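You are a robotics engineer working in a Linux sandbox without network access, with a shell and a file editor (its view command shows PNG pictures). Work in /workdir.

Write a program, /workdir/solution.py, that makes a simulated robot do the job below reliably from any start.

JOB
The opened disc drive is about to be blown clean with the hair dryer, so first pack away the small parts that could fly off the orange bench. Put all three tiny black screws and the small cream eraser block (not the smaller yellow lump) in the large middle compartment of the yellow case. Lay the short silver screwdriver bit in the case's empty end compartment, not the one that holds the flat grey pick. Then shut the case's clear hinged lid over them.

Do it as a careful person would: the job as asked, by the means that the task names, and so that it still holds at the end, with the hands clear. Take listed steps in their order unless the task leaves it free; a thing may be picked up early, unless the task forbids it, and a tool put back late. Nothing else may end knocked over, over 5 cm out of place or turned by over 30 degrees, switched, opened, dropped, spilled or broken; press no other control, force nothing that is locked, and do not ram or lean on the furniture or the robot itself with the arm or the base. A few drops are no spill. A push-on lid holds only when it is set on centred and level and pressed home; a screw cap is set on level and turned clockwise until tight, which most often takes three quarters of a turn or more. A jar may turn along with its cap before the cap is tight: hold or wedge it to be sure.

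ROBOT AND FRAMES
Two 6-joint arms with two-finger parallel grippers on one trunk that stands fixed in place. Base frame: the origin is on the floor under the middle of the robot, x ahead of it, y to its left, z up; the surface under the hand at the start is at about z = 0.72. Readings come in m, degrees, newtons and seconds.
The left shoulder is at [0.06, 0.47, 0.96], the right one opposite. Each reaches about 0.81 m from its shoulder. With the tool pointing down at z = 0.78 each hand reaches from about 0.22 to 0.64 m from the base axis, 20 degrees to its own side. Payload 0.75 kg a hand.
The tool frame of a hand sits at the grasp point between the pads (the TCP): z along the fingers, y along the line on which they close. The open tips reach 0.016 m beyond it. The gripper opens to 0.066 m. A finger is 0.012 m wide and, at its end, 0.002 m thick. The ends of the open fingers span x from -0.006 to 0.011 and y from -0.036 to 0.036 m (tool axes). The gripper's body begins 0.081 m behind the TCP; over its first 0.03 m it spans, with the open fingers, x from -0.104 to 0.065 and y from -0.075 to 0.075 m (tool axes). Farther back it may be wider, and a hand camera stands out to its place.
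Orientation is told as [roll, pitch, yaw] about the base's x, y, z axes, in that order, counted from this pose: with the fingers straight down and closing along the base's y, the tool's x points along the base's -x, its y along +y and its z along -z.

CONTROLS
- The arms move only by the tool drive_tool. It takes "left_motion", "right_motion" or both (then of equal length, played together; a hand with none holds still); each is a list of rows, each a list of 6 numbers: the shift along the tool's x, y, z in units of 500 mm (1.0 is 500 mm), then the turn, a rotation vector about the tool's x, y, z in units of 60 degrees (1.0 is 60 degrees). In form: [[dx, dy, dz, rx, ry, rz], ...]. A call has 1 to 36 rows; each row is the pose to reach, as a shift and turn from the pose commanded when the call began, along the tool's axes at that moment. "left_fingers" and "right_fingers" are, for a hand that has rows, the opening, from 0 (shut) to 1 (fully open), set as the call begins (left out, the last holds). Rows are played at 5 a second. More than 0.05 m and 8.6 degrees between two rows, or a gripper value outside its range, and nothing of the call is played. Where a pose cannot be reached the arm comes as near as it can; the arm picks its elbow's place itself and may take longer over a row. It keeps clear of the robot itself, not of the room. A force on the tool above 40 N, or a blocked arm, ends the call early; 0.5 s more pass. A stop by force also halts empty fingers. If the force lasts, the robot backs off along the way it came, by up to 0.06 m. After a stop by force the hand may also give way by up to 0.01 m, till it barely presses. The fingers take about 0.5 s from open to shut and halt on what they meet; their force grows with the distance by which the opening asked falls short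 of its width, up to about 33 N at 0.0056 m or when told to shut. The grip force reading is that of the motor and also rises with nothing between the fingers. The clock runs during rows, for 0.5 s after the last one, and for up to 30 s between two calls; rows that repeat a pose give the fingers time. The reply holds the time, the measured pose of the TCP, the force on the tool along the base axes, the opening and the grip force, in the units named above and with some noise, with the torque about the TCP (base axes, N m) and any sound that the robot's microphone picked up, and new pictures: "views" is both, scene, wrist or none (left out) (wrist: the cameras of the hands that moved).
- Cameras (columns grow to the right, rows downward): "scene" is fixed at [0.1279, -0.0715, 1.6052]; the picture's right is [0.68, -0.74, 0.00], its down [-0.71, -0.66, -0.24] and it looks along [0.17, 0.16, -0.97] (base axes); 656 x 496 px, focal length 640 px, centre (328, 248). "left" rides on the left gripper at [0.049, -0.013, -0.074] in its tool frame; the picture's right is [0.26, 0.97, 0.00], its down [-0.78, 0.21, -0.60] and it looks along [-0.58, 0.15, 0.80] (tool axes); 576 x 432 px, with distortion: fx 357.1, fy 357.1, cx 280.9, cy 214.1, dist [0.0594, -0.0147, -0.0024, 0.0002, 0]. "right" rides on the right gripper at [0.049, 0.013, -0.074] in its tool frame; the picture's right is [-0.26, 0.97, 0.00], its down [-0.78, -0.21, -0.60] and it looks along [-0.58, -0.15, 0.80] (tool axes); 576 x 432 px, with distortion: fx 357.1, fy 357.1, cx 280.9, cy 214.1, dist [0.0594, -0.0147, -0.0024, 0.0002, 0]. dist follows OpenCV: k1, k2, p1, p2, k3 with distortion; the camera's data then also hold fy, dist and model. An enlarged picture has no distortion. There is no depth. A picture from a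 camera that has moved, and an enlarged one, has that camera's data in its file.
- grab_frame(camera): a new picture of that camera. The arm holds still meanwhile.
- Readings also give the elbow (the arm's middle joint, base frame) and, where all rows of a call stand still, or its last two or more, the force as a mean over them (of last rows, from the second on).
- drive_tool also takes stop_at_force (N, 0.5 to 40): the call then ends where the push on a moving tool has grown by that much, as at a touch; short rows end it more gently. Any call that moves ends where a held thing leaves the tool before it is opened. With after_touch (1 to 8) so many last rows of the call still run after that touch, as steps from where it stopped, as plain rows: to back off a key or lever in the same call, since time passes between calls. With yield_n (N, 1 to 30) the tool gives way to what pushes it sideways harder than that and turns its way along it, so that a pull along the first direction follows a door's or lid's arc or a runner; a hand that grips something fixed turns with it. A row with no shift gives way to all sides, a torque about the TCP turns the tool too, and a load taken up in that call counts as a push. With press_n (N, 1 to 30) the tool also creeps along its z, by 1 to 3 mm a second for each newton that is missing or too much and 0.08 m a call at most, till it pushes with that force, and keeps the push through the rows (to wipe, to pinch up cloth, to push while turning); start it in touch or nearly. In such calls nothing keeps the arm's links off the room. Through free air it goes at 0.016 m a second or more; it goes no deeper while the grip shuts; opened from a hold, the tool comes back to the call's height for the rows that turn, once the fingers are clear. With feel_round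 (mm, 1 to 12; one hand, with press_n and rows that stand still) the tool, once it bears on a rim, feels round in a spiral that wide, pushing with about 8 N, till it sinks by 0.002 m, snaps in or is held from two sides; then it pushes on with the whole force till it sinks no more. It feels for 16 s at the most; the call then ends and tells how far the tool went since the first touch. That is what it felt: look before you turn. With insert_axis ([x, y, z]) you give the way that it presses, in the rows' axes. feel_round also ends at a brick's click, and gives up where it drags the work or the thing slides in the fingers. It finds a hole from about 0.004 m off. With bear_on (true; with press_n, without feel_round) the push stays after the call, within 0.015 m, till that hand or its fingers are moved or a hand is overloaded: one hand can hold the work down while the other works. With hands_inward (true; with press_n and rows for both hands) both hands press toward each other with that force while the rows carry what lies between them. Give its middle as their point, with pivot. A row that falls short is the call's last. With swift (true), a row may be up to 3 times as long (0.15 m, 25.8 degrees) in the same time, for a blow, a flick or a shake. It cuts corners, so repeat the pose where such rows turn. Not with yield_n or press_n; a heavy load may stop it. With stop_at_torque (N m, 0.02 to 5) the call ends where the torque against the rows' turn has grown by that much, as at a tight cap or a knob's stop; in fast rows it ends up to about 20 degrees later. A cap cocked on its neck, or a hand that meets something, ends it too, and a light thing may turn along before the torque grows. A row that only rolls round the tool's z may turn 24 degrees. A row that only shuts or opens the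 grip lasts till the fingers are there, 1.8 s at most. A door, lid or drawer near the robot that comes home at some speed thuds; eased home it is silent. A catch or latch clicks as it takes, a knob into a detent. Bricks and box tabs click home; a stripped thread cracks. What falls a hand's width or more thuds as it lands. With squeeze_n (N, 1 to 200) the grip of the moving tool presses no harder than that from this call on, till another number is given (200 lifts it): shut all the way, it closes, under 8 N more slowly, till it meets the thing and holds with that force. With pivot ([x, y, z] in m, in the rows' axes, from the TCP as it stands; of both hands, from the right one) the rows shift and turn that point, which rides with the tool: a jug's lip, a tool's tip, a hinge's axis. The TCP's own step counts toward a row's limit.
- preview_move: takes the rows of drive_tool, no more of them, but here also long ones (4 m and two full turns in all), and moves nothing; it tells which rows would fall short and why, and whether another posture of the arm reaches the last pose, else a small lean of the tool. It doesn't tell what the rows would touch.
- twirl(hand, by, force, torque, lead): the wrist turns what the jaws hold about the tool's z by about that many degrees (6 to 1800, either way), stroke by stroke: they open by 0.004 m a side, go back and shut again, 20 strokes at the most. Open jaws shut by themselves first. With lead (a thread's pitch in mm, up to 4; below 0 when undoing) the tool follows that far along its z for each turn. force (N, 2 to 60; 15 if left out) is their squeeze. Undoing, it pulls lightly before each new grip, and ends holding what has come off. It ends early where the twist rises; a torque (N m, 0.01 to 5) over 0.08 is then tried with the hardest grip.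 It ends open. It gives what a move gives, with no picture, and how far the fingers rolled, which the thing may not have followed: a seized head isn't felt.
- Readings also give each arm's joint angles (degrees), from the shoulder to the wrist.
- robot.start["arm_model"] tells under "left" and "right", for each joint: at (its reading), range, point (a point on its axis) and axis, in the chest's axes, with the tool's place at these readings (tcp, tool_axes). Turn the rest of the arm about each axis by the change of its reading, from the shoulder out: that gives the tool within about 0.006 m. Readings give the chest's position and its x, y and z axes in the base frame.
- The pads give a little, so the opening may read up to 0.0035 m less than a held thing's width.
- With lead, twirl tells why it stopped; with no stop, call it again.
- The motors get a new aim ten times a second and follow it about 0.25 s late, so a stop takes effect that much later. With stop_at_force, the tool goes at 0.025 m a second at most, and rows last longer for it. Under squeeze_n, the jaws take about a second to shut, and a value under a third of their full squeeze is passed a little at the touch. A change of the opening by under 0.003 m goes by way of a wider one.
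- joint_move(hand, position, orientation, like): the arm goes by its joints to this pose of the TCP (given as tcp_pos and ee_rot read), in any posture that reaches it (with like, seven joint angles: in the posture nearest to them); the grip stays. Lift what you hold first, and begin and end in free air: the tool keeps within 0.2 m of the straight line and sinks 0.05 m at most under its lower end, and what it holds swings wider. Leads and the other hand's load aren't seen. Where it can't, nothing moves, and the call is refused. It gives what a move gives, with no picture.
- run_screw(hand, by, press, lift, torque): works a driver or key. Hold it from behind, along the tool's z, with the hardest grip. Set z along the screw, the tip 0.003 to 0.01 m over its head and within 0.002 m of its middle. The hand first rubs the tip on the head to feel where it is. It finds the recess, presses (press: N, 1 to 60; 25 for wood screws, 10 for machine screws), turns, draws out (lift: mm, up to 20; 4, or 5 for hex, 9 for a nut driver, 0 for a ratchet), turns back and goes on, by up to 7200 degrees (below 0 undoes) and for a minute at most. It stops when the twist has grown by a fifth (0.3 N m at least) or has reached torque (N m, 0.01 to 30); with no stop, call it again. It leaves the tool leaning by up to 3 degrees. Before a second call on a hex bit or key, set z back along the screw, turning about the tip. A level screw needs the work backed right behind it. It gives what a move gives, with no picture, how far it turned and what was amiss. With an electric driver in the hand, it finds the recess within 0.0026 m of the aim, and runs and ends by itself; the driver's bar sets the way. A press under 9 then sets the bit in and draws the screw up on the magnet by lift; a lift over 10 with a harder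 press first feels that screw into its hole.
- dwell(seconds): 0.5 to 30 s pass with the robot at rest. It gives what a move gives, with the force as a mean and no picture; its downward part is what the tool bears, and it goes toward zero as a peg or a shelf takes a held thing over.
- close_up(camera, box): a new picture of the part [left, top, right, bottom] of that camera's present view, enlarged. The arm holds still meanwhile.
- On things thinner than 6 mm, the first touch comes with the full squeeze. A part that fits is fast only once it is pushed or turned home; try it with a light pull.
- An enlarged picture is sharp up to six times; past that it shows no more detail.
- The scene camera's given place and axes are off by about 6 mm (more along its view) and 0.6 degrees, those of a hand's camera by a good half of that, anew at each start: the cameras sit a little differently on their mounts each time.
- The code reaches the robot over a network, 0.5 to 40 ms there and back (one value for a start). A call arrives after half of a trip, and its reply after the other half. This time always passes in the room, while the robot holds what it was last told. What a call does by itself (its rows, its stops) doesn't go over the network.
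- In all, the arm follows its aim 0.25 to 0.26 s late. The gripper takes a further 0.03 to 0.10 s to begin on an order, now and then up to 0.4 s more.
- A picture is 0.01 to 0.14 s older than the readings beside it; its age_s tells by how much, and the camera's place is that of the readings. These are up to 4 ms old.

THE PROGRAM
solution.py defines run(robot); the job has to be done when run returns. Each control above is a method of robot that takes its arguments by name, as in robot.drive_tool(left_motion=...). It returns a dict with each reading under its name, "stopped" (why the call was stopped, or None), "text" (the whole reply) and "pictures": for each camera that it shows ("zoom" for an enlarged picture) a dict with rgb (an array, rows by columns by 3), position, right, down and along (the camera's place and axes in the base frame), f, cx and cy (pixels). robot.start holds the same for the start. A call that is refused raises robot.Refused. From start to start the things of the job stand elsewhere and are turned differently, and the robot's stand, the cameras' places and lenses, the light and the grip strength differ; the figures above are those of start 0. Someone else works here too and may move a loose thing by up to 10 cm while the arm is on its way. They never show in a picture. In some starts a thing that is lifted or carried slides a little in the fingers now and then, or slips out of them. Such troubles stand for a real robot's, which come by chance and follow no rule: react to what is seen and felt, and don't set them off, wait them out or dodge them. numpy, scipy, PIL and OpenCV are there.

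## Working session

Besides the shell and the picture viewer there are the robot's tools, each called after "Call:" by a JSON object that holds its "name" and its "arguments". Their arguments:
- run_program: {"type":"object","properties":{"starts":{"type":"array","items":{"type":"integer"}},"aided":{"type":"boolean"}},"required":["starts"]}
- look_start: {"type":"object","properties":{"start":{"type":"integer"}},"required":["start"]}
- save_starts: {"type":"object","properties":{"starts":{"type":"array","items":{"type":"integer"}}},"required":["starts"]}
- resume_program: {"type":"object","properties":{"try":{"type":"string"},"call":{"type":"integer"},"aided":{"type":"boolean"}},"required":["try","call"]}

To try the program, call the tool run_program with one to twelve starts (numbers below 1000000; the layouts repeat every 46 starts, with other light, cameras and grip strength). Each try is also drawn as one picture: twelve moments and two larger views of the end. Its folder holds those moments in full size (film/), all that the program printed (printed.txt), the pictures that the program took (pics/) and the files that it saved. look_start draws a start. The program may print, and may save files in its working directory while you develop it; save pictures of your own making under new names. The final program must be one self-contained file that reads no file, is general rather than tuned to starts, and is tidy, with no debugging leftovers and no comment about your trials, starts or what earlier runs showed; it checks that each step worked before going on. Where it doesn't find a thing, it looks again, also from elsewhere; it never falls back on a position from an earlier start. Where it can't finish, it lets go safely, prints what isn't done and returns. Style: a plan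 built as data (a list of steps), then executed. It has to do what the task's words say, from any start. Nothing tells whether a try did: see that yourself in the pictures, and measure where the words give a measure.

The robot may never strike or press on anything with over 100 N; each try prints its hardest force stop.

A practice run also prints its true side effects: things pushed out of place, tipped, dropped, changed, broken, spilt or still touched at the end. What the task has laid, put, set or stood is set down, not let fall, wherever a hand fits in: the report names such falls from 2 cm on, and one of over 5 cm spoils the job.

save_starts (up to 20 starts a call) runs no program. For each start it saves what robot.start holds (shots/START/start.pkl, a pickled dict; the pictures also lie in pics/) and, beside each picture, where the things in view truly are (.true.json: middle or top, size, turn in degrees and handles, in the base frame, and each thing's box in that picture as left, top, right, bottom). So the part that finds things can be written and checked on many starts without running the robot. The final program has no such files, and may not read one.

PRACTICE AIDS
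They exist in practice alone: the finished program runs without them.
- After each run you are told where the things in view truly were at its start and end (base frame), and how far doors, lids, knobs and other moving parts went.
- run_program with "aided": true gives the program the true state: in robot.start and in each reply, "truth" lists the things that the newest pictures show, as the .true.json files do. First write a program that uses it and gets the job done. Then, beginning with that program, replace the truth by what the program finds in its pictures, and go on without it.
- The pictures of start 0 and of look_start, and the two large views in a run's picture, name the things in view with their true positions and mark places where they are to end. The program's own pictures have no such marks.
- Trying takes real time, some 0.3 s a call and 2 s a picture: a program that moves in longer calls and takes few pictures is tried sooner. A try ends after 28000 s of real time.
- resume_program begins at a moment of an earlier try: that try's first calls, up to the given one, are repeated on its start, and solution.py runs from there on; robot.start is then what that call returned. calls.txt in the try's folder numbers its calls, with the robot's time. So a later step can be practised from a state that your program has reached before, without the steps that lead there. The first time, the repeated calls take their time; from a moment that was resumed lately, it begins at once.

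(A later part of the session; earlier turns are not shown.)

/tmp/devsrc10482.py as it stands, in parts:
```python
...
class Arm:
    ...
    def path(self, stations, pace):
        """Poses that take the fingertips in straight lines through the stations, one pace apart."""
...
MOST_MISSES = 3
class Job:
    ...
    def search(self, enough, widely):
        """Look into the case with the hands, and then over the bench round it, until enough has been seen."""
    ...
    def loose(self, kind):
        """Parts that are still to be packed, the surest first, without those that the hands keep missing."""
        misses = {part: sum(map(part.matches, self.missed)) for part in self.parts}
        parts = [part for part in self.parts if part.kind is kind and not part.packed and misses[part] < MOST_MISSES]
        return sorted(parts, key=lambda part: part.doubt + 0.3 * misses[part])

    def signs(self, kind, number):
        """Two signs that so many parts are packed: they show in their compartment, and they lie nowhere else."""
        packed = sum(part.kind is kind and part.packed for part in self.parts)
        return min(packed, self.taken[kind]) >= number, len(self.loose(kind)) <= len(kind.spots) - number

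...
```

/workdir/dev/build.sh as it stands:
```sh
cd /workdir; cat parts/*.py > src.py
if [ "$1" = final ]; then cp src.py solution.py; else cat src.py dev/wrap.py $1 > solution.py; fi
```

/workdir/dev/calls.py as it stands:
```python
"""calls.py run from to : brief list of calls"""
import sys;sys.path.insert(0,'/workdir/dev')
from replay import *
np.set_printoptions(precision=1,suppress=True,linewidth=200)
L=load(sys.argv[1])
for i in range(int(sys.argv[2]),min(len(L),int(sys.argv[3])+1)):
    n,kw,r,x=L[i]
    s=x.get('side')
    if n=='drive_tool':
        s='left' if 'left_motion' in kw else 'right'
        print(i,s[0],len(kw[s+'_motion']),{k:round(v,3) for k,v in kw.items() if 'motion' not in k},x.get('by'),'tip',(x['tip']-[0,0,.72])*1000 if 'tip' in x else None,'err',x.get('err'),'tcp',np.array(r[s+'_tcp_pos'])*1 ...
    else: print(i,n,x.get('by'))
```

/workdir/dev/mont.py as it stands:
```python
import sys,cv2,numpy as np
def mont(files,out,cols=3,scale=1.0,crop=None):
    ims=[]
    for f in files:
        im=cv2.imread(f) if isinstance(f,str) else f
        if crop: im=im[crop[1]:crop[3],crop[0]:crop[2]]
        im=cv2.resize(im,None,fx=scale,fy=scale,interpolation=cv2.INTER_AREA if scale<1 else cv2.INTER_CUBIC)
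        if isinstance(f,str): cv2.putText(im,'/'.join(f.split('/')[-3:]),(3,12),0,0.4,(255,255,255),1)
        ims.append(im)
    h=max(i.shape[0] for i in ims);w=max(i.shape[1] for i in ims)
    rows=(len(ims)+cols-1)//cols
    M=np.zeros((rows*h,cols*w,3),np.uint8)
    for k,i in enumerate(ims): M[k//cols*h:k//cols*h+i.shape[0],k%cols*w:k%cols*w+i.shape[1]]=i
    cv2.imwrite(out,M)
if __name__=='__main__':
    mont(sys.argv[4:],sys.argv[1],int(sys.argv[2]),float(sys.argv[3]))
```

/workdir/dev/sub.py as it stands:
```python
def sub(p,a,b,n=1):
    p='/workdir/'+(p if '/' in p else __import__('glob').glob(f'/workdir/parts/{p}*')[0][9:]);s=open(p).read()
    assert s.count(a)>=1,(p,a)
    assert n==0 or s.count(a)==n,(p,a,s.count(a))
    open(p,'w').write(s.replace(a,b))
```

View /workdir/view/a.png

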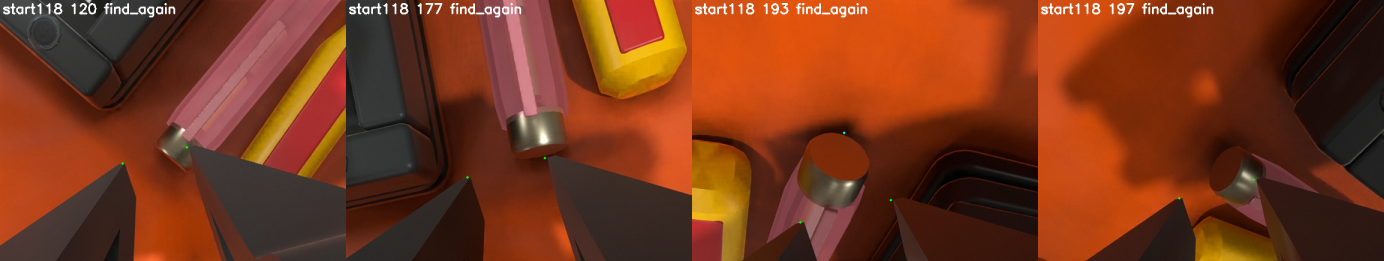

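```bash
cd /workdir && python dev/calls.py 030_start93 51 64 | sed 's/tip None err None//; s/right_//' | cut -c1-150;  python dev/calls.py 030_start93 85 94 | sed 's/tip None err None//; s/right_//'| cut -c1-150; python dev/calls.py 030_start93 125 138 | sed 's/tip None err None//; s/right_//'| cut -c1-150; grep cal runs/030_start93/dev.txt | cut -c1-140; python dev/show.py 030_start93 4 0.6 50 82 98 122
```

```text
51 r 6 {} move/straddle tip [335.9 127.5  12.6] err [-1.3 -0.2 -1.2] tcp [343.1 114.9 745.9] F [ -8.7 -16.2   6.8] gap 15.0 0.0  
52 r 7 {} move/straddle tip [337.9 135.1   6.4] err [ 0.7 -0.  -1.2] tcp [344.8 122.7 739.9] F [-10.9 -19.    5.6] gap 15.0 0.1  
53 r 2 {} glide/g tip [337.2 134.8   2.8] err [ 0.  -0.4 -0.3] tcp [344.5 122.2 736.2] F [-10.9 -15.8   9.2] gap 15.0 0.1  
54 r 2 {} glide/g tip [338.1 135.9   2.9] err [0.9 0.7 2.7] tcp [345.4 123.3 736.2] F [ -9.3 -17.3  11.6] gap 15.0 0.0  
55 r 4 {} move/straddle tip [337.6 135.9   3. ] err [ 0.4  0.7 -2.1] tcp [344.9 123.2 736.3] F [ 13.8  21.1 -10.4] gap 15.3 0.1  
56 r 2 {} move/straddle tip [337.2 135.5   2.9] err [ 0.   0.3 -2.2] tcp [344.5 122.8 736.2] F [ 13.7  21.3 -10.9] gap 15.3 0.0  
57 r 2 {} move/straddle tip [336.9 133.9   3. ] err [-0.3 -1.3 -2.1] tcp [344.  121.4 736.4] F [ 13.7  21.8 -10.4] gap 15.3 0.2  
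58 r 2 {} move/straddle tip [336.8 133.9   3.2] err [-0.4 -1.3 -1.9] tcp [343.9 121.4 736.6] F [ 10.1  15.6 -10.8] gap 15.0 0.0  
59 r 2 {} move/straddle tip [336.7 134.3   5.1] err [-0.5 -0.8  0. ] tcp [343.8 121.8 738.5] F [ 13.   19.4 -11.4] gap 15.0 0.2  
60 r 3 {'squeeze_n': 200, 'fingers': 0.02} None  tcp [344.2 121.8 738.4] F [ 7.4 10.4 -4.6] gap 2.4 0.1  
61 r 2 {'fingers': 0.182} None  tcp [343.7 122.3 738.8] F [ 5.4  9.9 -3.9] gap 12.2 0.1  
62 r 3 {'squeeze_n': 200, 'fingers': 0.02} None  tcp [343.9 122.  739.1] F [ 5.1  7.6 -5.3] gap 0.7 0.0  
63 r 4 {'fingers': 0.086} None  tcp [344.4 121.5 738.8] F [ 3.4  3.1 -3.3] gap 5.1 0.0  
64 r 11 {} move/travel tip [332.9 132.9 134.2] err [-4.6 -1.2 -0.8] tcp [338.3 121.4 868. ] F [ 0.8  0.9 -8.4] gap 5.1 0.1  
85 r 2 {} glide/g tip [ 429.1 -150.7    3.7] err [1.1 0.2 1.5] tcp [ 430.  -154.   740.6] F [-10.6  -8.2   8. ] gap 15.3 0.3  
86 r 2 {} glide/g tip [ 429.3 -150.7    3.6] err [1.3 0.3 4.4] tcp [ 430.2 -154.   740.5] F [-7.4 -7.  11.5] gap 15.3 0.6  
87 r 4 {} move/straddle tip [ 429.2 -150.5    3.9] err [ 1.2  0.4 -1.1] tcp [ 430.1 -153.8  740.8] F [ 7.3  6.4 -7.6] gap 15.3 0.0  
88 r 2 {} move/straddle tip [ 427.8 -151.4    3.6] err [-0.1 -0.4 -1.4] tcp [ 428.8 -154.5  740.5] F [-0.1 -1.2 -7.4] gap 15.0 0.1  
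89 r 2 {} move/straddle tip [ 428.1 -150.9    3.8] err [ 0.1  0.1 -1.1] tcp [ 428.9 -153.9  740.7] F [ 9.6  6.8 -7.5] gap 15.3 0.0  
90 r 2 {} move/straddle tip [ 428.4 -151.5    4.2] err [ 0.5 -0.5 -0.7] tcp [ 429.3 -154.6  741.1] F [  8.8   7.  -10.1] gap 15.3 0.0  
91 r 3 {'squeeze_n': 200, 'fingers': 0.02} None  tcp [ 429.3 -154.3  741.2] F [-0.4  0.8  0.4] gap 1.7 4.5  
92 r 6 {'squeeze_n': 14, 'fingers': 0.0} None  tcp [ 429.4 -154.1  741.5] F [-0.3  1.   0. ] gap 1.0 32.6  
93 r 9 {} move/lift tip [ 423.1 -157.    31. ] err [-0.7  0.4 -1. ] tcp [ 423.8 -159.9  767.9] F [ 10.7   8.4 -10. ] gap 1.0 32.9  
94 r 7 {} move/carry_over tip [ 368.4 -191.1   32.9] err [ 1.  -2.   0.9] tcp [ 369.5 -193.4  769.7] F [10.9  7.9 -8.9] gap 1.0 32.2  
125 r 2 {} move/straddle tip [471.8  -6.4   7.8] err [0.5 0.  1.1] tcp [472.8  -8.  744.5] F [-5.7 -6.7  4.6] gap 15.0 0.1  
126 r 2 {} glide/g tip [471.4  -6.3   3.1] err [0.2 0.1 0.9] tcp [472.4  -8.  739.8] F [-10.9 -12.1   6.1] gap 15.0 0.1  
127 r 2 {} glide/g tip [472.6  -5.4   2.9] err [1.3 1.1 3.7] tcp [473.5  -7.  739.6] F [-17.8 -21.4   9.5] gap 15.3 0.2  
128 r 4 {} move/straddle tip [471.3  -7.6   3.3] err [ 0.1 -1.2 -1. ] tcp [472.3  -9.3 740. ] F [ 16.   18.1 -10.1] gap 15.0 0.1  
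129 r 4 {} move/straddle tip [471.5  -6.5   3.6] err [ 0.2 -0.1 -0.7] tcp [472.4  -8.2 740.3] F [-15.6 -18.4   5.4] gap 15.0 0.0  
130 r 3 {'squeeze_n': 200, 'fingers': 0.02} None  tcp [472.7  -7.7 740.4] F [ 7.1  7.8 -1.6] gap 2.0 0.0  
131 r 2 {'fingers': 0.182} None  tcp [472.4  -7.3 740.3] F [ 9.1 10.2 -1.4] gap 11.9 0.1  
132 r 3 {'squeeze_n': 200, 'fingers': 0.02} None  tcp [473.1  -8.2 740.4] F [ 8.   7.9 -0.5] gap 2.0 0.1  
133 r 2 {'fingers': 0.091} None  tcp [473.   -8.1 740.3] F [ 6.5  7.8 -1.5] gap 6.1 0.1  
134 r 3 {'squeeze_n': 200, 'fingers': 0.02} None  tcp [472.8  -8.1 740.2] F [ 7.1  8.9 -1.8] gap 1.4 0.1  
135 r 2 {'fingers': 0.258} None  tcp [473.2  -8.4 740.4] F [-7.2 -8.8  0.6] gap 17.3 0.1  
136 r 3 {'squeeze_n': 200, 'fingers': 0.02} None  tcp [472.8  -7.9 740.4] F [ 7.6  9.2 -1.2] gap 0.7 0.1  
137 r 4 {'fingers': 0.086} None  tcp [472.8  -7.7 740.5] F [-7.1 -4.8 -1. ] gap 5.4 0.0  
138 r 11 {} move/travel tip [470.9  -4.3 133.4] err [-1.   1.6 -1.6] tcp [471.3  -5.2 870. ] F [ 0.9  0.5 -8.1] gap 5.4 0.1  
28 cal left [ 0.11 -0.17  0.09 -1.15  1.92  0.46] [ 0.62 -0.59  3.89] [ 0.   -0.09 -0.07] [6.36 4.76 0.03] 6 [(62, 0.29), (61, 0.35), (62, 0
43 cal right [ 0.93  0.06 -0.33 -1.77  1.46  0.05] [-6.78 -0.09  0.14] [ 0.46 -0.3  -0.12] [ 3.87 -0.34 -0.01] 6 [(58, 0.44), (55, 0.63), (6
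4
```

View /workdir/view/a.png

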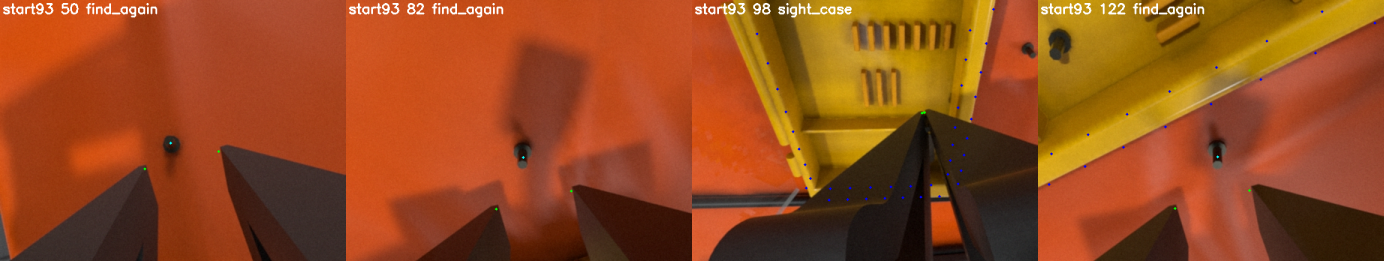

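```bash
cd /workdir && cat > /tmp/e.py <<'EOF'
import sys;sys.path.insert(0,'/workdir/dev')
from sub import sub
sub('70','likeness > 0.55','likeness > 0.65')
sub('70','''    def pack(self, kind, number):
        self.search(''','''    def dismiss_look_alikes(self, kind):
        """With all parts of a kind in the case, whatever else looks like one is something different."""
        if self.signs(kind, len(kind.spots))[0]:
            self.missed += MOST_MISSES * self.loose(kind)

    def pack(self, kind, number):
        self.dismiss_look_alikes(kind)
        self.search(''')
sub('70','''        if self.signs(kind, len(kind.spots))[0]:
            # With all of them in the case, whatever else looks like one is something different.
            self.missed += MOST_MISSES * self.loose(kind)
''','''        self.dismiss_look_alikes(kind)
''')
sub('60','''        total[batch] = np.where(free > 0, costs[batch] + 4 * np.maximum(1 - free / wanted, 0) ** 2, np.inf)
''','''        tightness = 4 * np.maximum(1 - free / wanted, 0) ** 2 + 20 * (free < 0)
        total[batch] = np.where(free > -wanted / 2, costs[batch] + tightness, np.inf)
''')
EOF
python /tmp/e.py; ALL=1 python dev/fake.py 26 1 3 41; bash dev/build.sh
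```

```text
   low -1.1 ['move', 'straddle', 'transfer'] [ 70. -69.  15.]
   low -2.9 ['move', 'straddle', 'transfer'] [ 69. -65.   7.]
   low -1.9 ['glide', 'feel_down', 'straddle'] [ 69. -65.   3.]
   low -2.8 ['glide', 'feel_down', 'straddle'] [ 69. -65.  -0.]
   low -2.8 ['glide', 'feel_down', 'straddle'] [ 69. -65.  -3.]
   low -2.8 ['move', 'straddle', 'transfer'] [ 69. -65.  -3.]
   low -2.8 ['move', 'straddle', 'transfer'] [ 69. -65.  -3.]
   low -2.8 ['move', 'straddle', 'transfer'] [ 69. -65.  -3.]
   low -2.8 ['move', 'straddle', 'transfer'] [ 69. -65.  -3.]
   low -2.8 ['move', 'straddle', 'transfer'] [ 69. -65.  -3.]
   low -2.8 ['spy2', 'lift', 'transfer'] [ 69. -65.  -3.]
   low -2.7 ['move', 'lift', 'transfer'] [ 70. -64.  -1.]
26 sL0,0 z14 sR25,0 z9 sR20,5 z9 eR-20,-5 z9 bR5,0 z10 -2.9
1 sR35,0 z9 sR-15,-5 z9 sR20,0 z9 eL30,10 z17 bR5,0 z10 0.0
3 sL0,0 z8 sR40,15 z16 sL0,0 z8 eL5,5 z7 bL5,0 z10 0.7
41 sR0,0 z12 sL0,0 z8 eR-20,-5 z10 bL-10,-5 z17 1.6
```

Call:
{"name": "run_program", "arguments": {"starts": [96,2004,245,248,244,305,2005,301,313,15,21,229]}}

```text
start 96: the program ran to its end; ended at 362 s after 211 calls; force stops 0; side effects: none; picture: runs/039_start96/film.png
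truly, at the start (base frame, m): laptop screw middle [0.413, 0.194, 0.723], turned 124.0 degrees; screw case middle well top [0.475, -0.072, 0.723], turned -90.0 degrees; laptop screw middle [0.441, -0.003, 0.723], turned -63.0 degrees; laptop screw middle [0.377, -0.168, 0.723], turned -155.0 degrees; eraser middle [0.486, 0.129, 0.723], turned -120.0 degrees; driver bit middle [0.383, 0.098, 0.723], turned -8.0 degrees; screw case near well top [0.433, -0.072, 0.723], turned -90.0 degrees; clear case lid middle [0.48, -0.126, 0.774], turned to 110.0 degrees (shut 0.0, open 180.0); screw case middle [0.48, -0.07, 0.729], turned -90.0 degrees; prying pick middle [0.524, -0.055, 0.724], turned -90.0 degrees; hair dryer cord middle [0.593, -0.253, 0.726]; test lead middle [0.607, 0.325, 0.73]; red meter plug middle [0.651, 0.316, 0.758], turned -102.0 degrees; mains tester middle [0.722, -0.211, 0.727], turned 5.0 degrees; flat screwdriver middle [0.765, -0.221, 0.729], turned 11.0 degrees; near memory clip middle [0.717, -0.038, 0.748], turned to 0.0 degrees (shut 0.0, open 4.0)
truly, at the end (base frame, m): laptop screw middle [0.478, -0.062, 0.726], turned 178.0 degrees; screw case middle well top [0.472, -0.071, 0.723], turned -90.0 degrees; laptop screw middle [0.487, -0.084, 0.726], turned -121.0 degrees; laptop screw middle [0.492, -0.042, 0.725], turned 179.0 degrees; eraser middle [0.467, -0.086, 0.726], turned -180.0 degrees; driver bit middle [0.433, -0.074, 0.726], turned 89.0 degrees; screw case near well top [0.431, -0.071, 0.723], turned -90.0 degrees; clear case lid middle [0.477, -0.071, 0.739], turned to -0.0 degrees (shut 0.0, open 180.0); floor fan vanes middle [0.283, -0.664, 0.99], turned to 0.0 degrees (shut 0.0, open 180.0); test lead middle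 [0.607, 0.325, 0.73]; hair dryer cord middle [0.593, -0.253, 0.726]
truly, parts that move: clear case lid turns from 0 (shut) to 180 (open) degrees: 110 at the start, -0 to 110.1 on the way, -0 at the end; near memory clip turns from 0 (shut) to 4 (open) degrees: 0 at the start, 0 to 0 on the way, 0 at the end; black laptop lid turns from 0 (shut) to 125 (open) degrees: -0 at the start, -0 to -0 on the way, -0 at the end; far memory clip turns from 0 (shut) to 4 (open) degrees: 0 at the start, 0 to 0 on the way, 0 at the end; laser sled slides from 0 (shut) to 16 (open) mm: 0 at the start, 0 to 0 on the way, 0 at the end; zero knob turns from -90 (shut) to 90 (open) degrees: -0 at the start, -0 to -0 on the way, -0 at the end; range dial turns from 0 (shut) to 330 (open) degrees: -0 at the start, -0 to -0 on the way, -0 at the end; floor fan vanes turns from 0 (shut) to 180 (open) degrees: 0 at the start, 0 to 0 on the way, 0 at the end
The screws, the eraser and the bit are packed and the lid is shut.

start 2004: the program ran to its end; ended at 362 s after 236 calls; force stops 0; side effects: none; picture: runs/039_start2004/film.png
truly, at the start (base frame, m): laptop screw middle [0.407, 0.119, 0.723], turned 133.0 degrees; screw case middle well top [0.475, -0.072, 0.723], turned -90.0 degrees; eraser middle [0.499, 0.005, 0.723], turned -111.0 degrees; driver bit middle [0.322, -0.04, 0.723], turned -34.0 degrees; screw case near well top [0.433, -0.072, 0.723], turned -90.0 degrees; clear case lid middle [0.48, -0.126, 0.774], turned to 110.0 degrees (shut 0.0, open 180.0); screw case middle [0.48, -0.07, 0.729], turned -90.0 degrees; prying pick middle [0.524, -0.055, 0.724], turned -90.0 degrees; hair dryer cord middle [0.593, -0.253, 0.726];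 test lead middle [0.607, 0.325, 0.73]; red meter plug middle [0.651, 0.316, 0.758], turned -102.0 degrees; mains tester middle [0.723, -0.211, 0.727], turned 5.0 degrees; near memory clip middle [0.717, -0.038, 0.748], turned to 0.0 degrees (shut 0.0, open 4.0); flat screwdriver middle [0.765, -0.221, 0.729], turned 12.0 degrees; zero knob middle [0.704, 0.308, 0.755], turned to -0.0 degrees (shut -90.0, open 90.0); rosin lump middle [0.692, -0.443, 0.744], turned -90.0 degrees
truly, at the end (base frame, m): laptop screw middle [0.488, -0.058, 0.726], turned 5.0 degrees; screw case middle well top [0.476, -0.071, 0.723], turned -90.0 degrees; laptop screw middle [0.482, -0.086, 0.725], turned 66.0 degrees; eraser middle [0.465, -0.089, 0.726], turned 178.0 degrees; driver bit middle [0.435, -0.073, 0.726], turned 90.0 degrees; screw case near well top [0.434, -0.071, 0.723], turned -90.0 degrees; clear case lid middle [0.481, -0.071, 0.739], turned to -0.0 degrees (shut 0.0, open 180.0); floor fan vanes middle [0.284, -0.664, 0.99], turned to 0.0 degrees (shut 0.0, open 180.0); network plug middle [0.603, 0.356, 0.724], turned -137.0 degrees; test lead middle [0.607, 0.325, 0.73]; hair dryer cord middle [0.593, -0.253, 0.726]; red meter plug middle [0.651, 0.316, 0.758], turned -102.0 degrees; white network cable middle [0.647, 0.482, 0.736]; white usb lead middle [0.651, 0.479, 0.734]
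truly, parts that move: clear case lid turns from 0 (shut) to 180 (open) degrees: 110 at the start, -0 to 110.1 on the way, -0 at the end; near memory clip turns from 0 (shut) to 4 (open) degrees: 0 at the start, 0 to 0 on the way, 0 at the end; zero knob turns from -90 (shut) to 90 (open) degrees: -0 at the start, -0 to -0 on the way, -0 at the end; black laptop lid turns from 0 (shut) to 125 (open) degrees: -0 at the start, -0 to -0 on the way, -0 at the end; far memory clip turns from 0 (shut) to 4 (open) degrees: 0 at the start, 0 to 0 on the way, 0 at the end; laser sled slides from 0 (shut) to 16 (open) mm: 0 at the start, 0 to 0 on the way, 0 at the end; range dial turns from 0 (shut) to 330 (open) degrees: -0 at the start, -0 to -0 on the way, -0 at the end; floor fan vanes turns from 0 (shut) to 180 (open) degrees: 0 at the start, 0 to 0 on the way, 0 at the end
Could not put the third screw in the middle compartment at this attempt: the screw is not where it was seen.
The screws, the eraser and the bit are packed and the lid is shut.

start 245: the program ran to its end; ended at 325 s after 222 calls; force stops 0; side effects: none; picture: runs/039_start245/film.png
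truly, at the start (base frame, m): screw case middle well top [0.492, 0.038, 0.723], turned -45.0 degrees; eraser middle [0.385, 0.2, 0.723], turned 3.0 degrees; driver bit middle [0.448, 0.156, 0.723], turned -48.0 degrees; screw case near well top [0.463, 0.008, 0.723], turned -45.0 degrees; clear case lid middle [0.535, 0.003, 0.774], turned to 110.0 degrees (shut 0.0, open 180.0); prying pick middle [0.515, 0.084, 0.724], turned -45.0 degrees; screw case middle [0.495, 0.042, 0.729], turned -45.0 degrees; test lead middle [0.306, 0.412, 0.73]; near memory clip middle [0.64, 0.233, 0.748], turned to 0.0 degrees (shut 0.0, open 4.0); zero knob middle [0.386, 0.468, 0.755], turned to -0.0 degrees (shut -90.0, open 90.0); laser sled middle [0.601, 0.368, 0.76], slid to 0.0 (shut 0.0, open 0.016); network plug middle [0.28, 0.43, 0.724], turned -92.0 degrees; memory module middle [0.659, 0.262, 0.746], turned -40.0 degrees; opened laptop middle [0.647, 0.266, 0.74], turned -40.0 degrees; black laptop lid middle [0.646, 0.266, 0.723], turned to -0.0 degrees (shut 0.0, open 125.0); range dial middle [0.343, 0.488, 0.756], turned to -0.0 degrees (shut 0.0, open 330.0)
truly, at the end (base frame, m): screw case middle well top [0.488, 0.035, 0.723], turned -45.0 degrees; eraser middle [0.495, 0.02, 0.726], turned 46.0 degrees; driver bit middle [0.455, 0.004, 0.726], turned -44.0 degrees; screw case near well top [0.459, 0.005, 0.723], turned -45.0 degrees; clear case lid middle [0.492, 0.039, 0.739], turned to -0.0 degrees (shut 0.0, open 180.0); range dial middle [0.343, 0.488, 0.756], turned to -0.0 degrees (shut 0.0, open 330.0); zero knob middle [0.386, 0.468, 0.755], turned to -0.0 degrees (shut -90.0, open 90.0); test lead middle [0.306, 0.412, 0.73]; test lead middle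 [0.349, 0.51, 0.748]; network plug middle [0.28, 0.43, 0.724], turned -92.0 degrees; multimeter middle [0.375, 0.506, 0.737], turned -57.0 degrees; white network cable middle [0.223, 0.552, 0.736]; white usb lead middle [0.227, 0.551, 0.734]; usb plug middle [0.226, 0.568, 0.731], turned 133.0 degrees; test probe middle [0.349, 0.592, 0.733], turned 39.0 degrees; phone plug middle [0.179, 0.557, 0.726], turned 143.0 degrees
truly, parts that move: clear case lid turns from 0 (shut) to 180 (open) degrees: 110 at the start, -0 to 110.1 on the way, -0 at the end; near memory clip turns from 0 (shut) to 4 (open) degrees: 0 at the start, 0 to 0 on the way, 0 at the end; zero knob turns from -90 (shut) to 90 (open) degrees: -0 at the start, -0 to -0 on the way, -0 at the end; laser sled slides from 0 (shut) to 16 (open) mm: 0 at the start, 0 to 0 on the way, 0 at the end; black laptop lid turns from 0 (shut) to 125 (open) degrees: -0 at the start, -0 to -0 on the way, -0 at the end; range dial turns from 0 (shut) to 330 (open) degrees: -0 at the start, -0 to -0 on the way, -0 at the end; far memory clip turns from 0 (shut) to 4 (open) degrees: 0 at the start, 0 to 0 on the way, 0 at the end; drive spindle turns from 0 (shut) to 360 (open) degrees: -0 at the start, -0 to -0 on the way, -0 at the end
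The screws, the eraser and the bit are packed and the lid is shut.

start 248: the program ran to its end; ended at 127 s after 88 calls; force stops 0; side effects: none; picture: runs/039_start248/film.png
truly, at the start (base frame, m): screw case middle well top [0.375, -0.072, 0.723], turned -90.0 degrees; laptop screw middle [0.446, -0.194, 0.723], turned -179.0 degrees; eraser middle [0.343, 0.014, 0.723], turned -174.0 degrees; driver bit middle [0.407, 0.002, 0.723], turned 135.0 degrees; screw case near well top [0.333, -0.072, 0.723], turned -90.0 degrees; clear case lid middle [0.38, -0.126, 0.774], turned to 110.0 degrees (shut 0.0, open 180.0); screw case middle [0.38, -0.07, 0.729], turned -90.0 degrees; prying pick middle [0.424, -0.055, 0.724], turned -90.0 degrees; hair dryer cord middle [0.493, -0.253, 0.726]; mains tester middle [0.623, -0.211, 0.727], turned 5.0 degrees; flat screwdriver middle [0.665, -0.221, 0.729], turned 12.0 degrees; near memory clip middle [0.617, -0.038, 0.748], turned to 0.0 degrees (shut 0.0, open 4.0); red meter plug middle [0.551, 0.316, 0.758], turned -102.0 degrees; test lead middle [0.507, 0.325, 0.73]; rosin lump middle [0.592, -0.443, 0.744], turned -90.0 degrees; memory module middle [0.651, -0.03, 0.746], turned -85.0 degrees
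truly, at the end (base frame, m): screw case middle well top [0.375, -0.072, 0.723], turned -90.0 degrees; laptop screw middle [0.446, -0.194, 0.723], turned -179.0 degrees; eraser middle [0.343, 0.014, 0.723], turned -174.0 degrees; driver bit middle [0.407, 0.002, 0.723], turned 135.0 degrees; screw case near well top [0.333, -0.072, 0.723], turned -90.0 degrees; clear case lid middle [0.38, -0.126, 0.774], turned to 110.0 degrees (shut 0.0, open 180.0); network plug middle [0.503, 0.356, 0.724], turned -137.0 degrees; hair dryer cord middle [0.493, -0.253, 0.726]; test lead middle [0.507, 0.325, 0.73]; red meter plug middle [0.551, 0.316, 0.758], turned -102.0 degrees; black meter plug middle [0.568, 0.396, 0.758], turned -102.0 degrees; phone plug middle [0.52, 0.518, 0.726], turned 98.0 degrees; white network cable middle [0.547, 0.482, 0.736]; white usb lead middle [0.551, 0.479, 0.734]; usb plug middle [0.561, 0.492, 0.731], turned 88.0 degrees; range dial middle [0.587, 0.352, 0.756], turned to -0.0 degrees (shut 0.0, open 330.0)
truly, parts that move: clear case lid turns from 0 (shut) to 180 (open) degrees: 110 at the start, 110 to 110 on the way, 110 at the end; near memory clip turns from 0 (shut) to 4 (open) degrees: 0 at the start, 0 to 0 on the way, 0 at the end; range dial turns from 0 (shut) to 330 (open) degrees: -0 at the start, -0 to -0 on the way, -0 at the end; black laptop lid turns from 0 (shut) to 125 (open) degrees: -0 at the start, -0 to -0 on the way, -0 at the end; far memory clip turns from 0 (shut) to 4 (open) degrees: 0 at the start, 0 to 0 on the way, 0 at the end; laser sled slides from 0 (shut) to 16 (open) mm: 0 at the start, 0 to 0 on the way, 0 at the end; drive spindle turns from 0 (shut) to 360 (open) degrees: -0 at the start, -0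 to -0 on the way, -0 at the end
Could not calibrate the right arm at this attempt: the right hand has no free way.
Could not calibrate the right arm at this attempt: the right hand has no free way.
Could not calibrate the right arm at this attempt: the right hand has no free way.
Not done: calibrate the right arm; put the first screw in the middle compartment; put the second screw in the middle compartment; put the third screw in the middle compartment; put the eraser in the middle compartment; lay the bit in the empty end compartment; check that the screws are still in the case; check that the eraser is still in the case; check that the bit is still in the case; shut the lid; take the hands clear.

start 244: the program ran to its end; ended at 323 s after 209 calls; force stops 0; side effects: none; picture: runs/039_start244/film.png
truly, at the start (base frame, m): laptop screw middle [0.421, 0.078, 0.723], turned 126.0 degrees; screw case middle well top [0.457, 0.002, 0.723], turned -45.0 degrees; eraser middle [0.333, 0.132, 0.723], turned 83.0 degrees; driver bit middle [0.251, 0.081, 0.723], turned -98.0 degrees; screw case near well top [0.428, -0.027, 0.723], turned -45.0 degrees; clear case lid middle [0.499, -0.033, 0.774], turned to 110.0 degrees (shut 0.0, open 180.0); prying pick middle [0.48, 0.048, 0.724], turned -45.0 degrees; near memory clip middle [0.604, 0.198, 0.748], turned to 0.0 degrees (shut 0.0, open 4.0); laser sled middle [0.565, 0.333, 0.76], slid to 0.0 (shut 0.0, open 0.016); screw case middle [0.46, 0.007, 0.729], turned -45.0 degrees; memory module middle [0.623, 0.227, 0.746], turned -40.0 degrees; red meter plug middle [0.307, 0.401, 0.758], turned -57.0 degrees; drive spindle middle [0.602, 0.324, 0.76], turned to -0.0 degrees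 (shut 0.0, open 360.0); opened laptop middle [0.612, 0.231, 0.74], turned -40.0 degrees; disc tray middle [0.593, 0.339, 0.756], slid to 0.0 (shut 0.0, open 0.095); black laptop lid middle [0.611, 0.23, 0.723], turned to -0.0 degrees (shut 0.0, open 125.0)
truly, at the end (base frame, m): laptop screw middle [0.479, 0.003, 0.726], turned 135.0 degrees; screw case middle well top [0.456, 0.002, 0.723], turned -45.0 degrees; eraser middle [0.464, -0.016, 0.726], turned 44.0 degrees; driver bit middle [0.425, -0.025, 0.726], turned -44.0 degrees; screw case near well top [0.426, -0.028, 0.723], turned -45.0 degrees; clear case lid middle [0.459, 0.006, 0.739], turned to -0.0 degrees (shut 0.0, open 180.0); red meter plug middle [0.307, 0.401, 0.758], turned -57.0 degrees; test lead middle [0.313, 0.475, 0.748]; test lead middle [0.27, 0.377, 0.73]; network plug middle [0.245, 0.395, 0.724], turned -92.0 degrees; multimeter middle [0.34, 0.471, 0.737], turned -57.0 degrees; laser sled middle [0.565, 0.333, 0.76], slid to 0.0 (shut 0.0, open 0.016); disc tray middle [0.593, 0.339, 0.756], slid to 0.0 (shut 0.0, open 0.095); drive spindle middle [0.602, 0.324, 0.76], turned to -0.0 degrees (shut 0.0, open 360.0); hair dryer middle [0.496, 0.565, 0.754], turned -25.0 degrees; disc drive middle [0.603, 0.323, 0.758], turned -56.0 degrees
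truly, parts that move: clear case lid turns from 0 (shut) to 180 (open) degrees: 110 at the start, -0 to 110.1 on the way, -0 at the end; near memory clip turns from 0 (shut) to 4 (open) degrees: 0 at the start, 0 to 0 on the way, 0 at the end; laser sled slides from 0 (shut) to 16 (open) mm: 0 at the start, 0 to 0 on the way, 0 at the end; drive spindle turns from 0 (shut) to 360 (open) degrees: -0 at the start, -0 to -0 on the way, -0 at the end; disc tray slides from 0 (shut) to 95 (open) mm: 0 at the start, 0 to 0 on the way, 0 at the end; black laptop lid turns from 0 (shut) to 125 (open) degrees: -0 at the start, -0 to -0 on the way, -0 at the end; far memory clip turns from 0 (shut) to 4 (open) degrees: 0 at the start, 0 to 0 on the way, 0 at the end
The screws, the eraser and the bit are packed and the lid is shut.

start 305: the program ran to its end; ended at 403 s after 295 calls; force stops 0; side effects: none; picture: runs/039_start305/film.png
truly, at the start (base frame, m): screw case middle well top [0.492, -0.033, 0.723], turned -45.0 degrees; eraser middle [0.394, 0.141, 0.723], turned -14.0 degrees; driver bit middle [0.36, 0.019, 0.723], turned -56.0 degrees; screw case near well top [0.463, -0.062, 0.723], turned -45.0 degrees; clear case lid middle [0.535, -0.068, 0.774], turned to 110.0 degrees (shut 0.0, open 180.0); prying pick middle [0.515, 0.013, 0.724], turned -45.0 degrees; screw case middle [0.495, -0.028, 0.729], turned -45.0 degrees; red meter plug middle [0.343, 0.366, 0.758], turned -57.0 degrees; test lead middle [0.306, 0.341, 0.73]; near memory clip middle [0.64, 0.162, 0.748], turned to 0.0 degrees (shut 0.0, open 4.0); laser sled middle [0.601, 0.297, 0.76], slid to 0.0 (shut 0.0, open 0.016); zero knob middle [0.386, 0.398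, 0.755], turned to -0.0 degrees (shut -90.0, open 90.0); memory module middle [0.659, 0.192, 0.746], turned -40.0 degrees; opened laptop middle [0.647, 0.196, 0.74], turned -40.0 degrees; drive spindle middle [0.638, 0.289, 0.76], turned to -0.0 degrees (shut 0.0, open 360.0); black laptop lid middle [0.646, 0.195, 0.723], turned to -0.0 degrees (shut 0.0, open 125.0)
truly, at the end (base frame, m): screw case middle well top [0.491, -0.033, 0.723], turned -45.0 degrees; eraser middle [0.497, -0.049, 0.726], turned -134.0 degrees; driver bit middle [0.46, -0.065, 0.726], turned -45.0 degrees; screw case near well top [0.461, -0.062, 0.723], turned -45.0 degrees; clear case lid middle [0.494, -0.029, 0.739], turned to -0.0 degrees (shut 0.0, open 180.0); range dial middle [0.343, 0.417, 0.756], turned to -0.0 degrees (shut 0.0, open 330.0); red meter plug middle [0.343, 0.366, 0.758], turned -57.0 degrees; test lead middle [0.349, 0.439, 0.748]; zero knob middle [0.386, 0.398, 0.755], turned to -0.0 degrees (shut -90.0, open 90.0); test lead middle [0.306, 0.341, 0.73]; network plug middle [0.28, 0.36, 0.724], turned -92.0 degrees; multimeter middle [0.375, 0.435, 0.737], turned -57.0 degrees; white network cable middle [0.223, 0.481, 0.736]; white usb lead middle [0.227, 0.481, 0.734]; test probe middle [0.349, 0.522, 0.733], turned 39.0 degrees; network plug middle [0.313, 0.531, 0.726], turned -3.0 degrees
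truly, parts that move: clear case lid turns from 0 (shut) to 180 (open) degrees: 110 at the start, -0 to 110.1 on the way, -0 at the end; near memory clip turns from 0 (shut) to 4 (open) degrees: 0 at the start, 0 to 0 on the way, 0 at the end; laser sled slides from 0 (shut) to 16 (open) mm: 0 at the start, 0 to 0 on the way, 0 at the end; zero knob turns from -90 (shut) to 90 (open) degrees: -0 at the start, -0 to -0 on the way, -0 at the end; drive spindle turns from 0 (shut) to 360 (open) degrees: -0 at the start, -0 to -0 on the way, -0 at the end; black laptop lid turns from 0 (shut) to 125 (open) degrees: -0 at the start, -0 to -0 on the way, -0 at the end; range dial turns from 0 (shut) to 330 (open) degrees: -0 at the start, -0 to -0 on the way, -0 at the end; far memory clip turns from 0 (shut) to 4 (open) degrees: 0 at the start, 0 to 0 on the way, 0 at the end
Could not put the second screw in the middle compartment at this attempt: the fingers do not feel the screw.
Could not put the eraser in the middle compartment at this attempt: the eraser is not where it was seen.
The screws, the eraser and the bit are packed and the lid is shut.

start 2005: the program ran to its end; ended at 361 s after 238 calls; force stops 0; side effects: none; picture: runs/039_start2005/film.png
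truly, at the start (base frame, m): screw case middle well top [0.422, 0.038, 0.723], turned -45.0 degrees; eraser middle [0.352, 0.177, 0.723], turned 162.0 degrees; driver bit middle [0.339, -0.054, 0.723], turned 96.0 degrees; screw case near well top [0.392, 0.009, 0.723], turned -45.0 degrees; clear case lid middle [0.464, 0.003, 0.774], turned to 110.0 degrees (shut 0.0, open 180.0); laser sled middle [0.53, 0.368, 0.76], slid to 0.0 (shut 0.0, open 0.016); drive spindle middle [0.567, 0.36, 0.76], turned to -0.0 degrees (shut 0.0, open 360.0); disc drive middle [0.568, 0.358, 0.758], turned -56.0 degrees; disc tray middle [0.557, 0.374, 0.756], slid to 0.0 (shut 0.0, open 0.095); near memory clip middle [0.569, 0.233, 0.748], turned to 0.0 degrees (shut 0.0, open 4.0); memory module middle [0.588, 0.263, 0.746], turned -40.0 degrees; opened laptop middle [0.576, 0.267, 0.74], turned -40.0 degrees; far memory clip middle [0.614, 0.286, 0.748], turned to 0.0 degrees (shut 0.0, open 4.0); screw case middle [0.424, 0.043, 0.729], turned -45.0 degrees; prying pick middle [0.445, 0.084, 0.724], turned -45.0 degrees; drive cover middle [0.754, 0.362, 0.746], turned -37.0 degrees
truly, at the end (base frame, m): screw case middle well top [0.418, 0.037, 0.723], turned -45.0 degrees; eraser middle [0.426, 0.022, 0.726], turned -135.0 degrees; driver bit middle [0.387, 0.006, 0.726], turned 134.0 degrees; screw case near well top [0.389, 0.008, 0.723], turned -45.0 degrees; clear case lid middle [0.421, 0.041, 0.739], turned to -0.0 degrees (shut 0.0, open 180.0); red meter plug middle [0.272, 0.436, 0.758], turned -57.0 degrees; range dial middle [0.272, 0.488, 0.756], turned to -0.0 degrees (shut 0.0, open 330.0); test lead middle [0.278, 0.51, 0.748]; test lead middle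 [0.235, 0.412, 0.73]; multimeter middle [0.304, 0.506, 0.737], turned -57.0 degrees; white usb lead middle [0.157, 0.551, 0.734]; laser sled middle [0.53, 0.368, 0.76], slid to 0.0 (shut 0.0, open 0.016); charger cable middle [0.121, 0.587, 0.726]; disc tray middle [0.557, 0.374, 0.756], slid to 0.0 (shut 0.0, open 0.095); drive spindle middle [0.567, 0.36, 0.76], turned to -0.0 degrees (shut 0.0, open 360.0); disc drive middle [0.568, 0.358, 0.758], turned -56.0 degrees
truly, parts that move: clear case lid turns from 0 (shut) to 180 (open) degrees: 110 at the start, -0 to 110.2 on the way, -0 at the end; laser sled slides from 0 (shut) to 16 (open) mm: 0 at the start, 0 to 0 on the way, 0 at the end; drive spindle turns from 0 (shut) to 360 (open) degrees: -0 at the start, -0 to -0 on the way, -0 at the end; disc tray slides from 0 (shut) to 95 (open) mm: 0 at the start, 0 to 0 on the way, 0 at the end; near memory clip turns from 0 (shut) to 4 (open) degrees: 0 at the start, 0 to 0 on the way, 0 at the end; far memory clip turns from 0 (shut) to 4 (open) degrees: 0 at the start, 0 to 0 on the way, 0 at the end; black laptop lid turns from 0 (shut) to 125 (open) degrees: -0 at the start, -0 to -0 on the way, -0 at the end; range dial turns from 0 (shut) to 330 (open) degrees: -0 at the start, -0 to -0 on the way, -0 at the end
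Could not put the eraser in the middle compartment at this attempt: the eraser is not where it was seen.
The screws, the eraser and the bit are packed and the lid is shut.

start 301: the program ran to its end; ended at 456 s after 299 calls; force stops 0; side effects: none; picture: runs/039_start301/film.png
truly, at the start (base frame, m): screw case middle well top [0.457, 0.003, 0.723], turned -45.0 degrees; laptop screw middle [0.474, -0.056, 0.723], turned 143.0 degrees; eraser middle [0.367, 0.139, 0.723], turned 33.0 degrees; driver bit middle [0.367, -0.08, 0.723], turned -175.0 degrees; screw case near well top [0.428, -0.027, 0.723], turned -45.0 degrees; clear case lid middle [0.499, -0.032, 0.774], turned to 110.0 degrees (shut 0.0, open 180.0); screw case middle [0.46, 0.007, 0.729], turned -45.0 degrees; prying pick middle [0.48, 0.049, 0.724], turned -45.0 degrees; near memory clip middle [0.604, 0.198, 0.748], turned to 0.0 degrees (shut 0.0, open 4.0); laser sled middle [0.565, 0.333, 0.76], slid to 0.0 (shut 0.0, open 0.016); memory module middle [0.623, 0.227, 0.746], turned -40.0 degrees; test lead middle [0.27, 0.377, 0.73]; opened laptop middle [0.612, 0.231, 0.74], turned -40.0 degrees; drive spindle middle [0.602, 0.324, 0.76], turned to -0.0 degrees (shut 0.0, open 360.0); black laptop lid middle [0.611, 0.23, 0.723], turned to -0.0 degrees (shut 0.0, open 125.0); disc tray middle [0.592, 0.339, 0.756], slid to 0.0 (shut 0.0, open 0.095)
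truly, at the end (base frame, m): screw case middle well top [0.455, 0.001, 0.723], turned -45.0 degrees; laptop screw middle [0.476, -0.001, 0.726], turned 14.0 degrees; eraser middle [0.464, -0.018, 0.726], turned 45.0 degrees; driver bit middle [0.425, -0.027, 0.726], turned -45.0 degrees; screw case near well top [0.426, -0.028, 0.723], turned -45.0 degrees; clear case lid middle [0.458, 0.005, 0.739], turned to -0.0 degrees (shut 0.0, open 180.0); test lead middle [0.313, 0.475, 0.748]; test lead middle [0.27, 0.377, 0.73]; multimeter middle [0.339, 0.471, 0.737], turned -57.0 degrees; laser sled middle [0.565, 0.333, 0.76], slid to 0.0 (shut 0.0, open 0.016); disc tray middle [0.592, 0.339, 0.756], slid to 0.0 (shut 0.0, open 0.095); drive spindle middle [0.602, 0.324, 0.76], turned to -0.0 degrees (shut 0.0, open 360.0); audio cable middle [0.491, 0.622, 0.726]; hair dryer middle [0.496, 0.565, 0.754], turned -25.0 degrees; disc drive middle [0.603, 0.323, 0.758], turned -56.0 degrees; near memory clip middle [0.604, 0.198, 0.748], turned to 0.0 degrees (shut 0.0, open 4.0)
truly, parts that move: clear case lid turns from 0 (shut) to 180 (open) degrees: 110 at the start, -0 to 110.1 on the way, -0 at the end; near memory clip turns from 0 (shut) to 4 (open) degrees: 0 at the start, 0 to 0 on the way, 0 at the end; laser sled slides from 0 (shut) to 16 (open) mm: 0 at the start, 0 to 0 on the way, 0 at the end; drive spindle turns from 0 (shut) to 360 (open) degrees: -0 at the start, -0 to -0 on the way, -0 at the end; black laptop lid turns from 0 (shut) to 125 (open) degrees: -0 at the start, -0 to -0 on the way, -0 at the end; disc tray slides from 0 (shut) to 95 (open) mm: 0 at the start, 0 to 0 on the way, 0 at the end; far memory clip turns from 0 (shut) to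 4 (open) degrees: 0 at the start, 0 to 0 on the way, 0 at the end; silver laptop lid turns from 0 (shut) to 130 (open) degrees: -0 at the start, -0 to -0 on the way, -0 at the end
Could not put the third screw in the middle compartment at this attempt: the screw is not where it was seen.
Could not put the third screw in the middle compartment at this attempt: the screw is not where it was seen.
Could not put the third screw in the middle compartment at this attempt: the screw is not where it was seen.
Could not put the third screw in the middle compartment at this attempt: the screw is not where it was seen.
The screws, the eraser and the bit are packed and the lid is shut.

start 313: the program ran to its end; ended at 365 s after 241 calls; force stops 0; side effects: none; picture: runs/039_start313/film.png
truly, at the start (base frame, m): laptop screw middle [0.474, 0.184, 0.723], turned -15.0 degrees; screw case middle well top [0.475, -0.072, 0.723], turned -90.0 degrees; laptop screw middle [0.484, 0.036, 0.723], turned 30.0 degrees; laptop screw middle [0.5, -0.314, 0.723], turned 102.0 degrees; eraser middle [0.435, 0.051, 0.723], turned -116.0 degrees; driver bit middle [0.343, 0.081, 0.723], turned -94.0 degrees; screw case near well top [0.433, -0.072, 0.723], turned -90.0 degrees; clear case lid middle [0.48, -0.126, 0.774], turned to 110.0 degrees (shut 0.0, open 180.0); hair dryer cord middle [0.593, -0.253, 0.726]; screw case middle [0.48, -0.07, 0.729], turned -90.0 degrees; flat screwdriver middle [0.765, -0.221, 0.729], turned 11.0 degrees; mains tester middle [0.722, -0.211, 0.727], turned 5.0 degrees; prying pick middle [0.524, -0.055, 0.724], turned -90.0 degrees; rosin lump middle [0.692, -0.443, 0.744], turned -90.0 degrees; solder coil middle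 [0.721, -0.467, 0.746], turned -90.0 degrees; silver laptop lid middle [0.727, -0.461, 0.738], turned to -0.0 degrees (shut 0.0, open 130.0)
truly, at the end (base frame, m): laptop screw middle [0.477, -0.068, 0.725], turned -157.0 degrees; screw case middle well top [0.474, -0.071, 0.723], turned -90.0 degrees; laptop screw middle [0.483, -0.088, 0.726], turned -19.0 degrees; eraser middle [0.463, -0.088, 0.726], turned 179.0 degrees; driver bit middle [0.434, -0.073, 0.726], turned -90.0 degrees; screw case near well top [0.432, -0.071, 0.723], turned -90.0 degrees; clear case lid middle [0.479, -0.07, 0.739], turned to -0.0 degrees (shut 0.0, open 180.0); floor fan vanes middle [0.283, -0.664, 0.99], turned to 0.0 degrees (shut 0.0, open 180.0); network plug middle [0.603, 0.356, 0.724], turned -137.0 degrees; hair dryer cord middle [0.593, -0.253, 0.726]; test lead middle [0.607, 0.325, 0.73]
truly, parts that move: clear case lid turns from 0 (shut) to 180 (open) degrees: 110 at the start, -0 to 110.1 on the way, -0 at the end; silver laptop lid turns from 0 (shut) to 130 (open) degrees: -0 at the start, -0 to -0 on the way, -0 at the end; near memory clip turns from 0 (shut) to 4 (open) degrees: 0 at the start, 0 to 0 on the way, 0 at the end; black laptop lid turns from 0 (shut) to 125 (open) degrees: -0 at the start, -0 to -0 on the way, -0 at the end; far memory clip turns from 0 (shut) to 4 (open) degrees: 0 at the start, 0 to 0 on the way, 0 at the end; laser sled slides from 0 (shut) to 16 (open) mm: 0 at the start, 0 to 0 on the way, 0 at the end; zero knob turns from -90 (shut) to 90 (open) degrees: -0 at the start, -0 to -0 on the way, -0 at the end; range dial turns from 0 (shut) to 330 (open) degrees: -0 at the start, -0 to -0 on the way, -0 at the end
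The screws, the eraser and the bit are packed and the lid is shut.

start 15: the program ran to its end; ended at 359 s after 245 calls; force stops 0; side effects: none; picture: runs/039_start15/film.png
truly, at the start (base frame, m): screw case middle well top [0.492, 0.038, 0.723], turned -45.0 degrees; eraser middle [0.385, 0.2, 0.723], turned 3.0 degrees; driver bit middle [0.448, 0.156, 0.723], turned -48.0 degrees; screw case near well top [0.463, 0.008, 0.723], turned -45.0 degrees; clear case lid middle [0.535, 0.003, 0.774], turned to 110.0 degrees (shut 0.0, open 180.0); prying pick middle [0.515, 0.084, 0.724], turned -45.0 degrees; screw case middle [0.495, 0.042, 0.729], turned -45.0 degrees; red meter plug middle [0.343, 0.436, 0.758], turned -57.0 degrees; test lead middle [0.306, 0.412, 0.73]; near memory clip middle [0.64, 0.233, 0.748], turned to 0.0 degrees (shut 0.0, open 4.0); laser sled middle [0.601, 0.368, 0.76], slid to 0.0 (shut 0.0, open 0.016); zero knob middle [0.386, 0.468, 0.755], turned to -0.0 degrees (shut -90.0, open 90.0); network plug middle [0.28, 0.43, 0.724], turned -92.0 degrees; memory module middle [0.659, 0.262, 0.746], turned -40.0 degrees; opened laptop middle [0.647, 0.266, 0.74], turned -40.0 degrees; range dial middle [0.343, 0.488, 0.756], turned to -0.0 degrees (shut 0.0, open 330.0)
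truly, at the end (base frame, m): screw case middle well top [0.492, 0.037, 0.723], turned -45.0 degrees; eraser middle [0.5, 0.02, 0.726], turned 46.0 degrees; driver bit middle [0.461, 0.008, 0.726], turned -44.0 degrees; screw case near well top [0.462, 0.007, 0.723], turned -45.0 degrees; clear case lid middle [0.495, 0.041, 0.739], turned to -0.0 degrees (shut 0.0, open 180.0); red meter plug middle [0.343, 0.436, 0.758], turned -57.0 degrees; black meter plug middle [0.298, 0.505, 0.758], turned -57.0 degrees; test lead middle [0.306, 0.412, 0.73]; network plug middle [0.28, 0.43, 0.724], turned -92.0 degrees; zero knob middle [0.386, 0.468, 0.755], turned to -0.0 degrees (shut -90.0, open 90.0); test lead middle [0.349, 0.51, 0.748]; multimeter middle [0.375, 0.506, 0.737], turned -57.0 degrees; white network cable middle [0.223, 0.552, 0.736]; white usb lead middle [0.227, 0.551, 0.734]; phone plug middle [0.317, 0.564, 0.723], turned -40.0 degrees; charger cable middle [0.192, 0.587, 0.726]
truly, parts that move: clear case lid turns from 0 (shut) to 180 (open) degrees: 110 at the start, -0 to 110.1 on the way, -0 at the end; near memory clip turns from 0 (shut) to 4 (open) degrees: 0 at the start, 0 to 0 on the way, 0 at the end; laser sled slides from 0 (shut) to 16 (open) mm: 0 at the start, 0 to 0 on the way, 0 at the end; zero knob turns from -90 (shut) to 90 (open) degrees: -0 at the start, -0 to -0 on the way, -0 at the end; range dial turns from 0 (shut) to 330 (open) degrees: -0 at the start, -0 to -0 on the way, -0 at the end; black laptop lid turns from 0 (shut) to 125 (open) degrees: -0 at the start, -0 to -0 on the way, -0 at the end; far memory clip turns from 0 (shut) to 4 (open) degrees: 0 at the start, 0 to 0 on the way, 0 at the end; drive spindle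 turns from 0 (shut) to 360 (open) degrees: -0 at the start, -0 to -0 on the way, -0 at the end
The screws, the eraser and the bit are packed and the lid is shut.

start 21: the program ran to its end; ended at 112 s after 60 calls; force stops 4, the hardest at 40 N; side effects: none; picture: runs/039_start21/film.png
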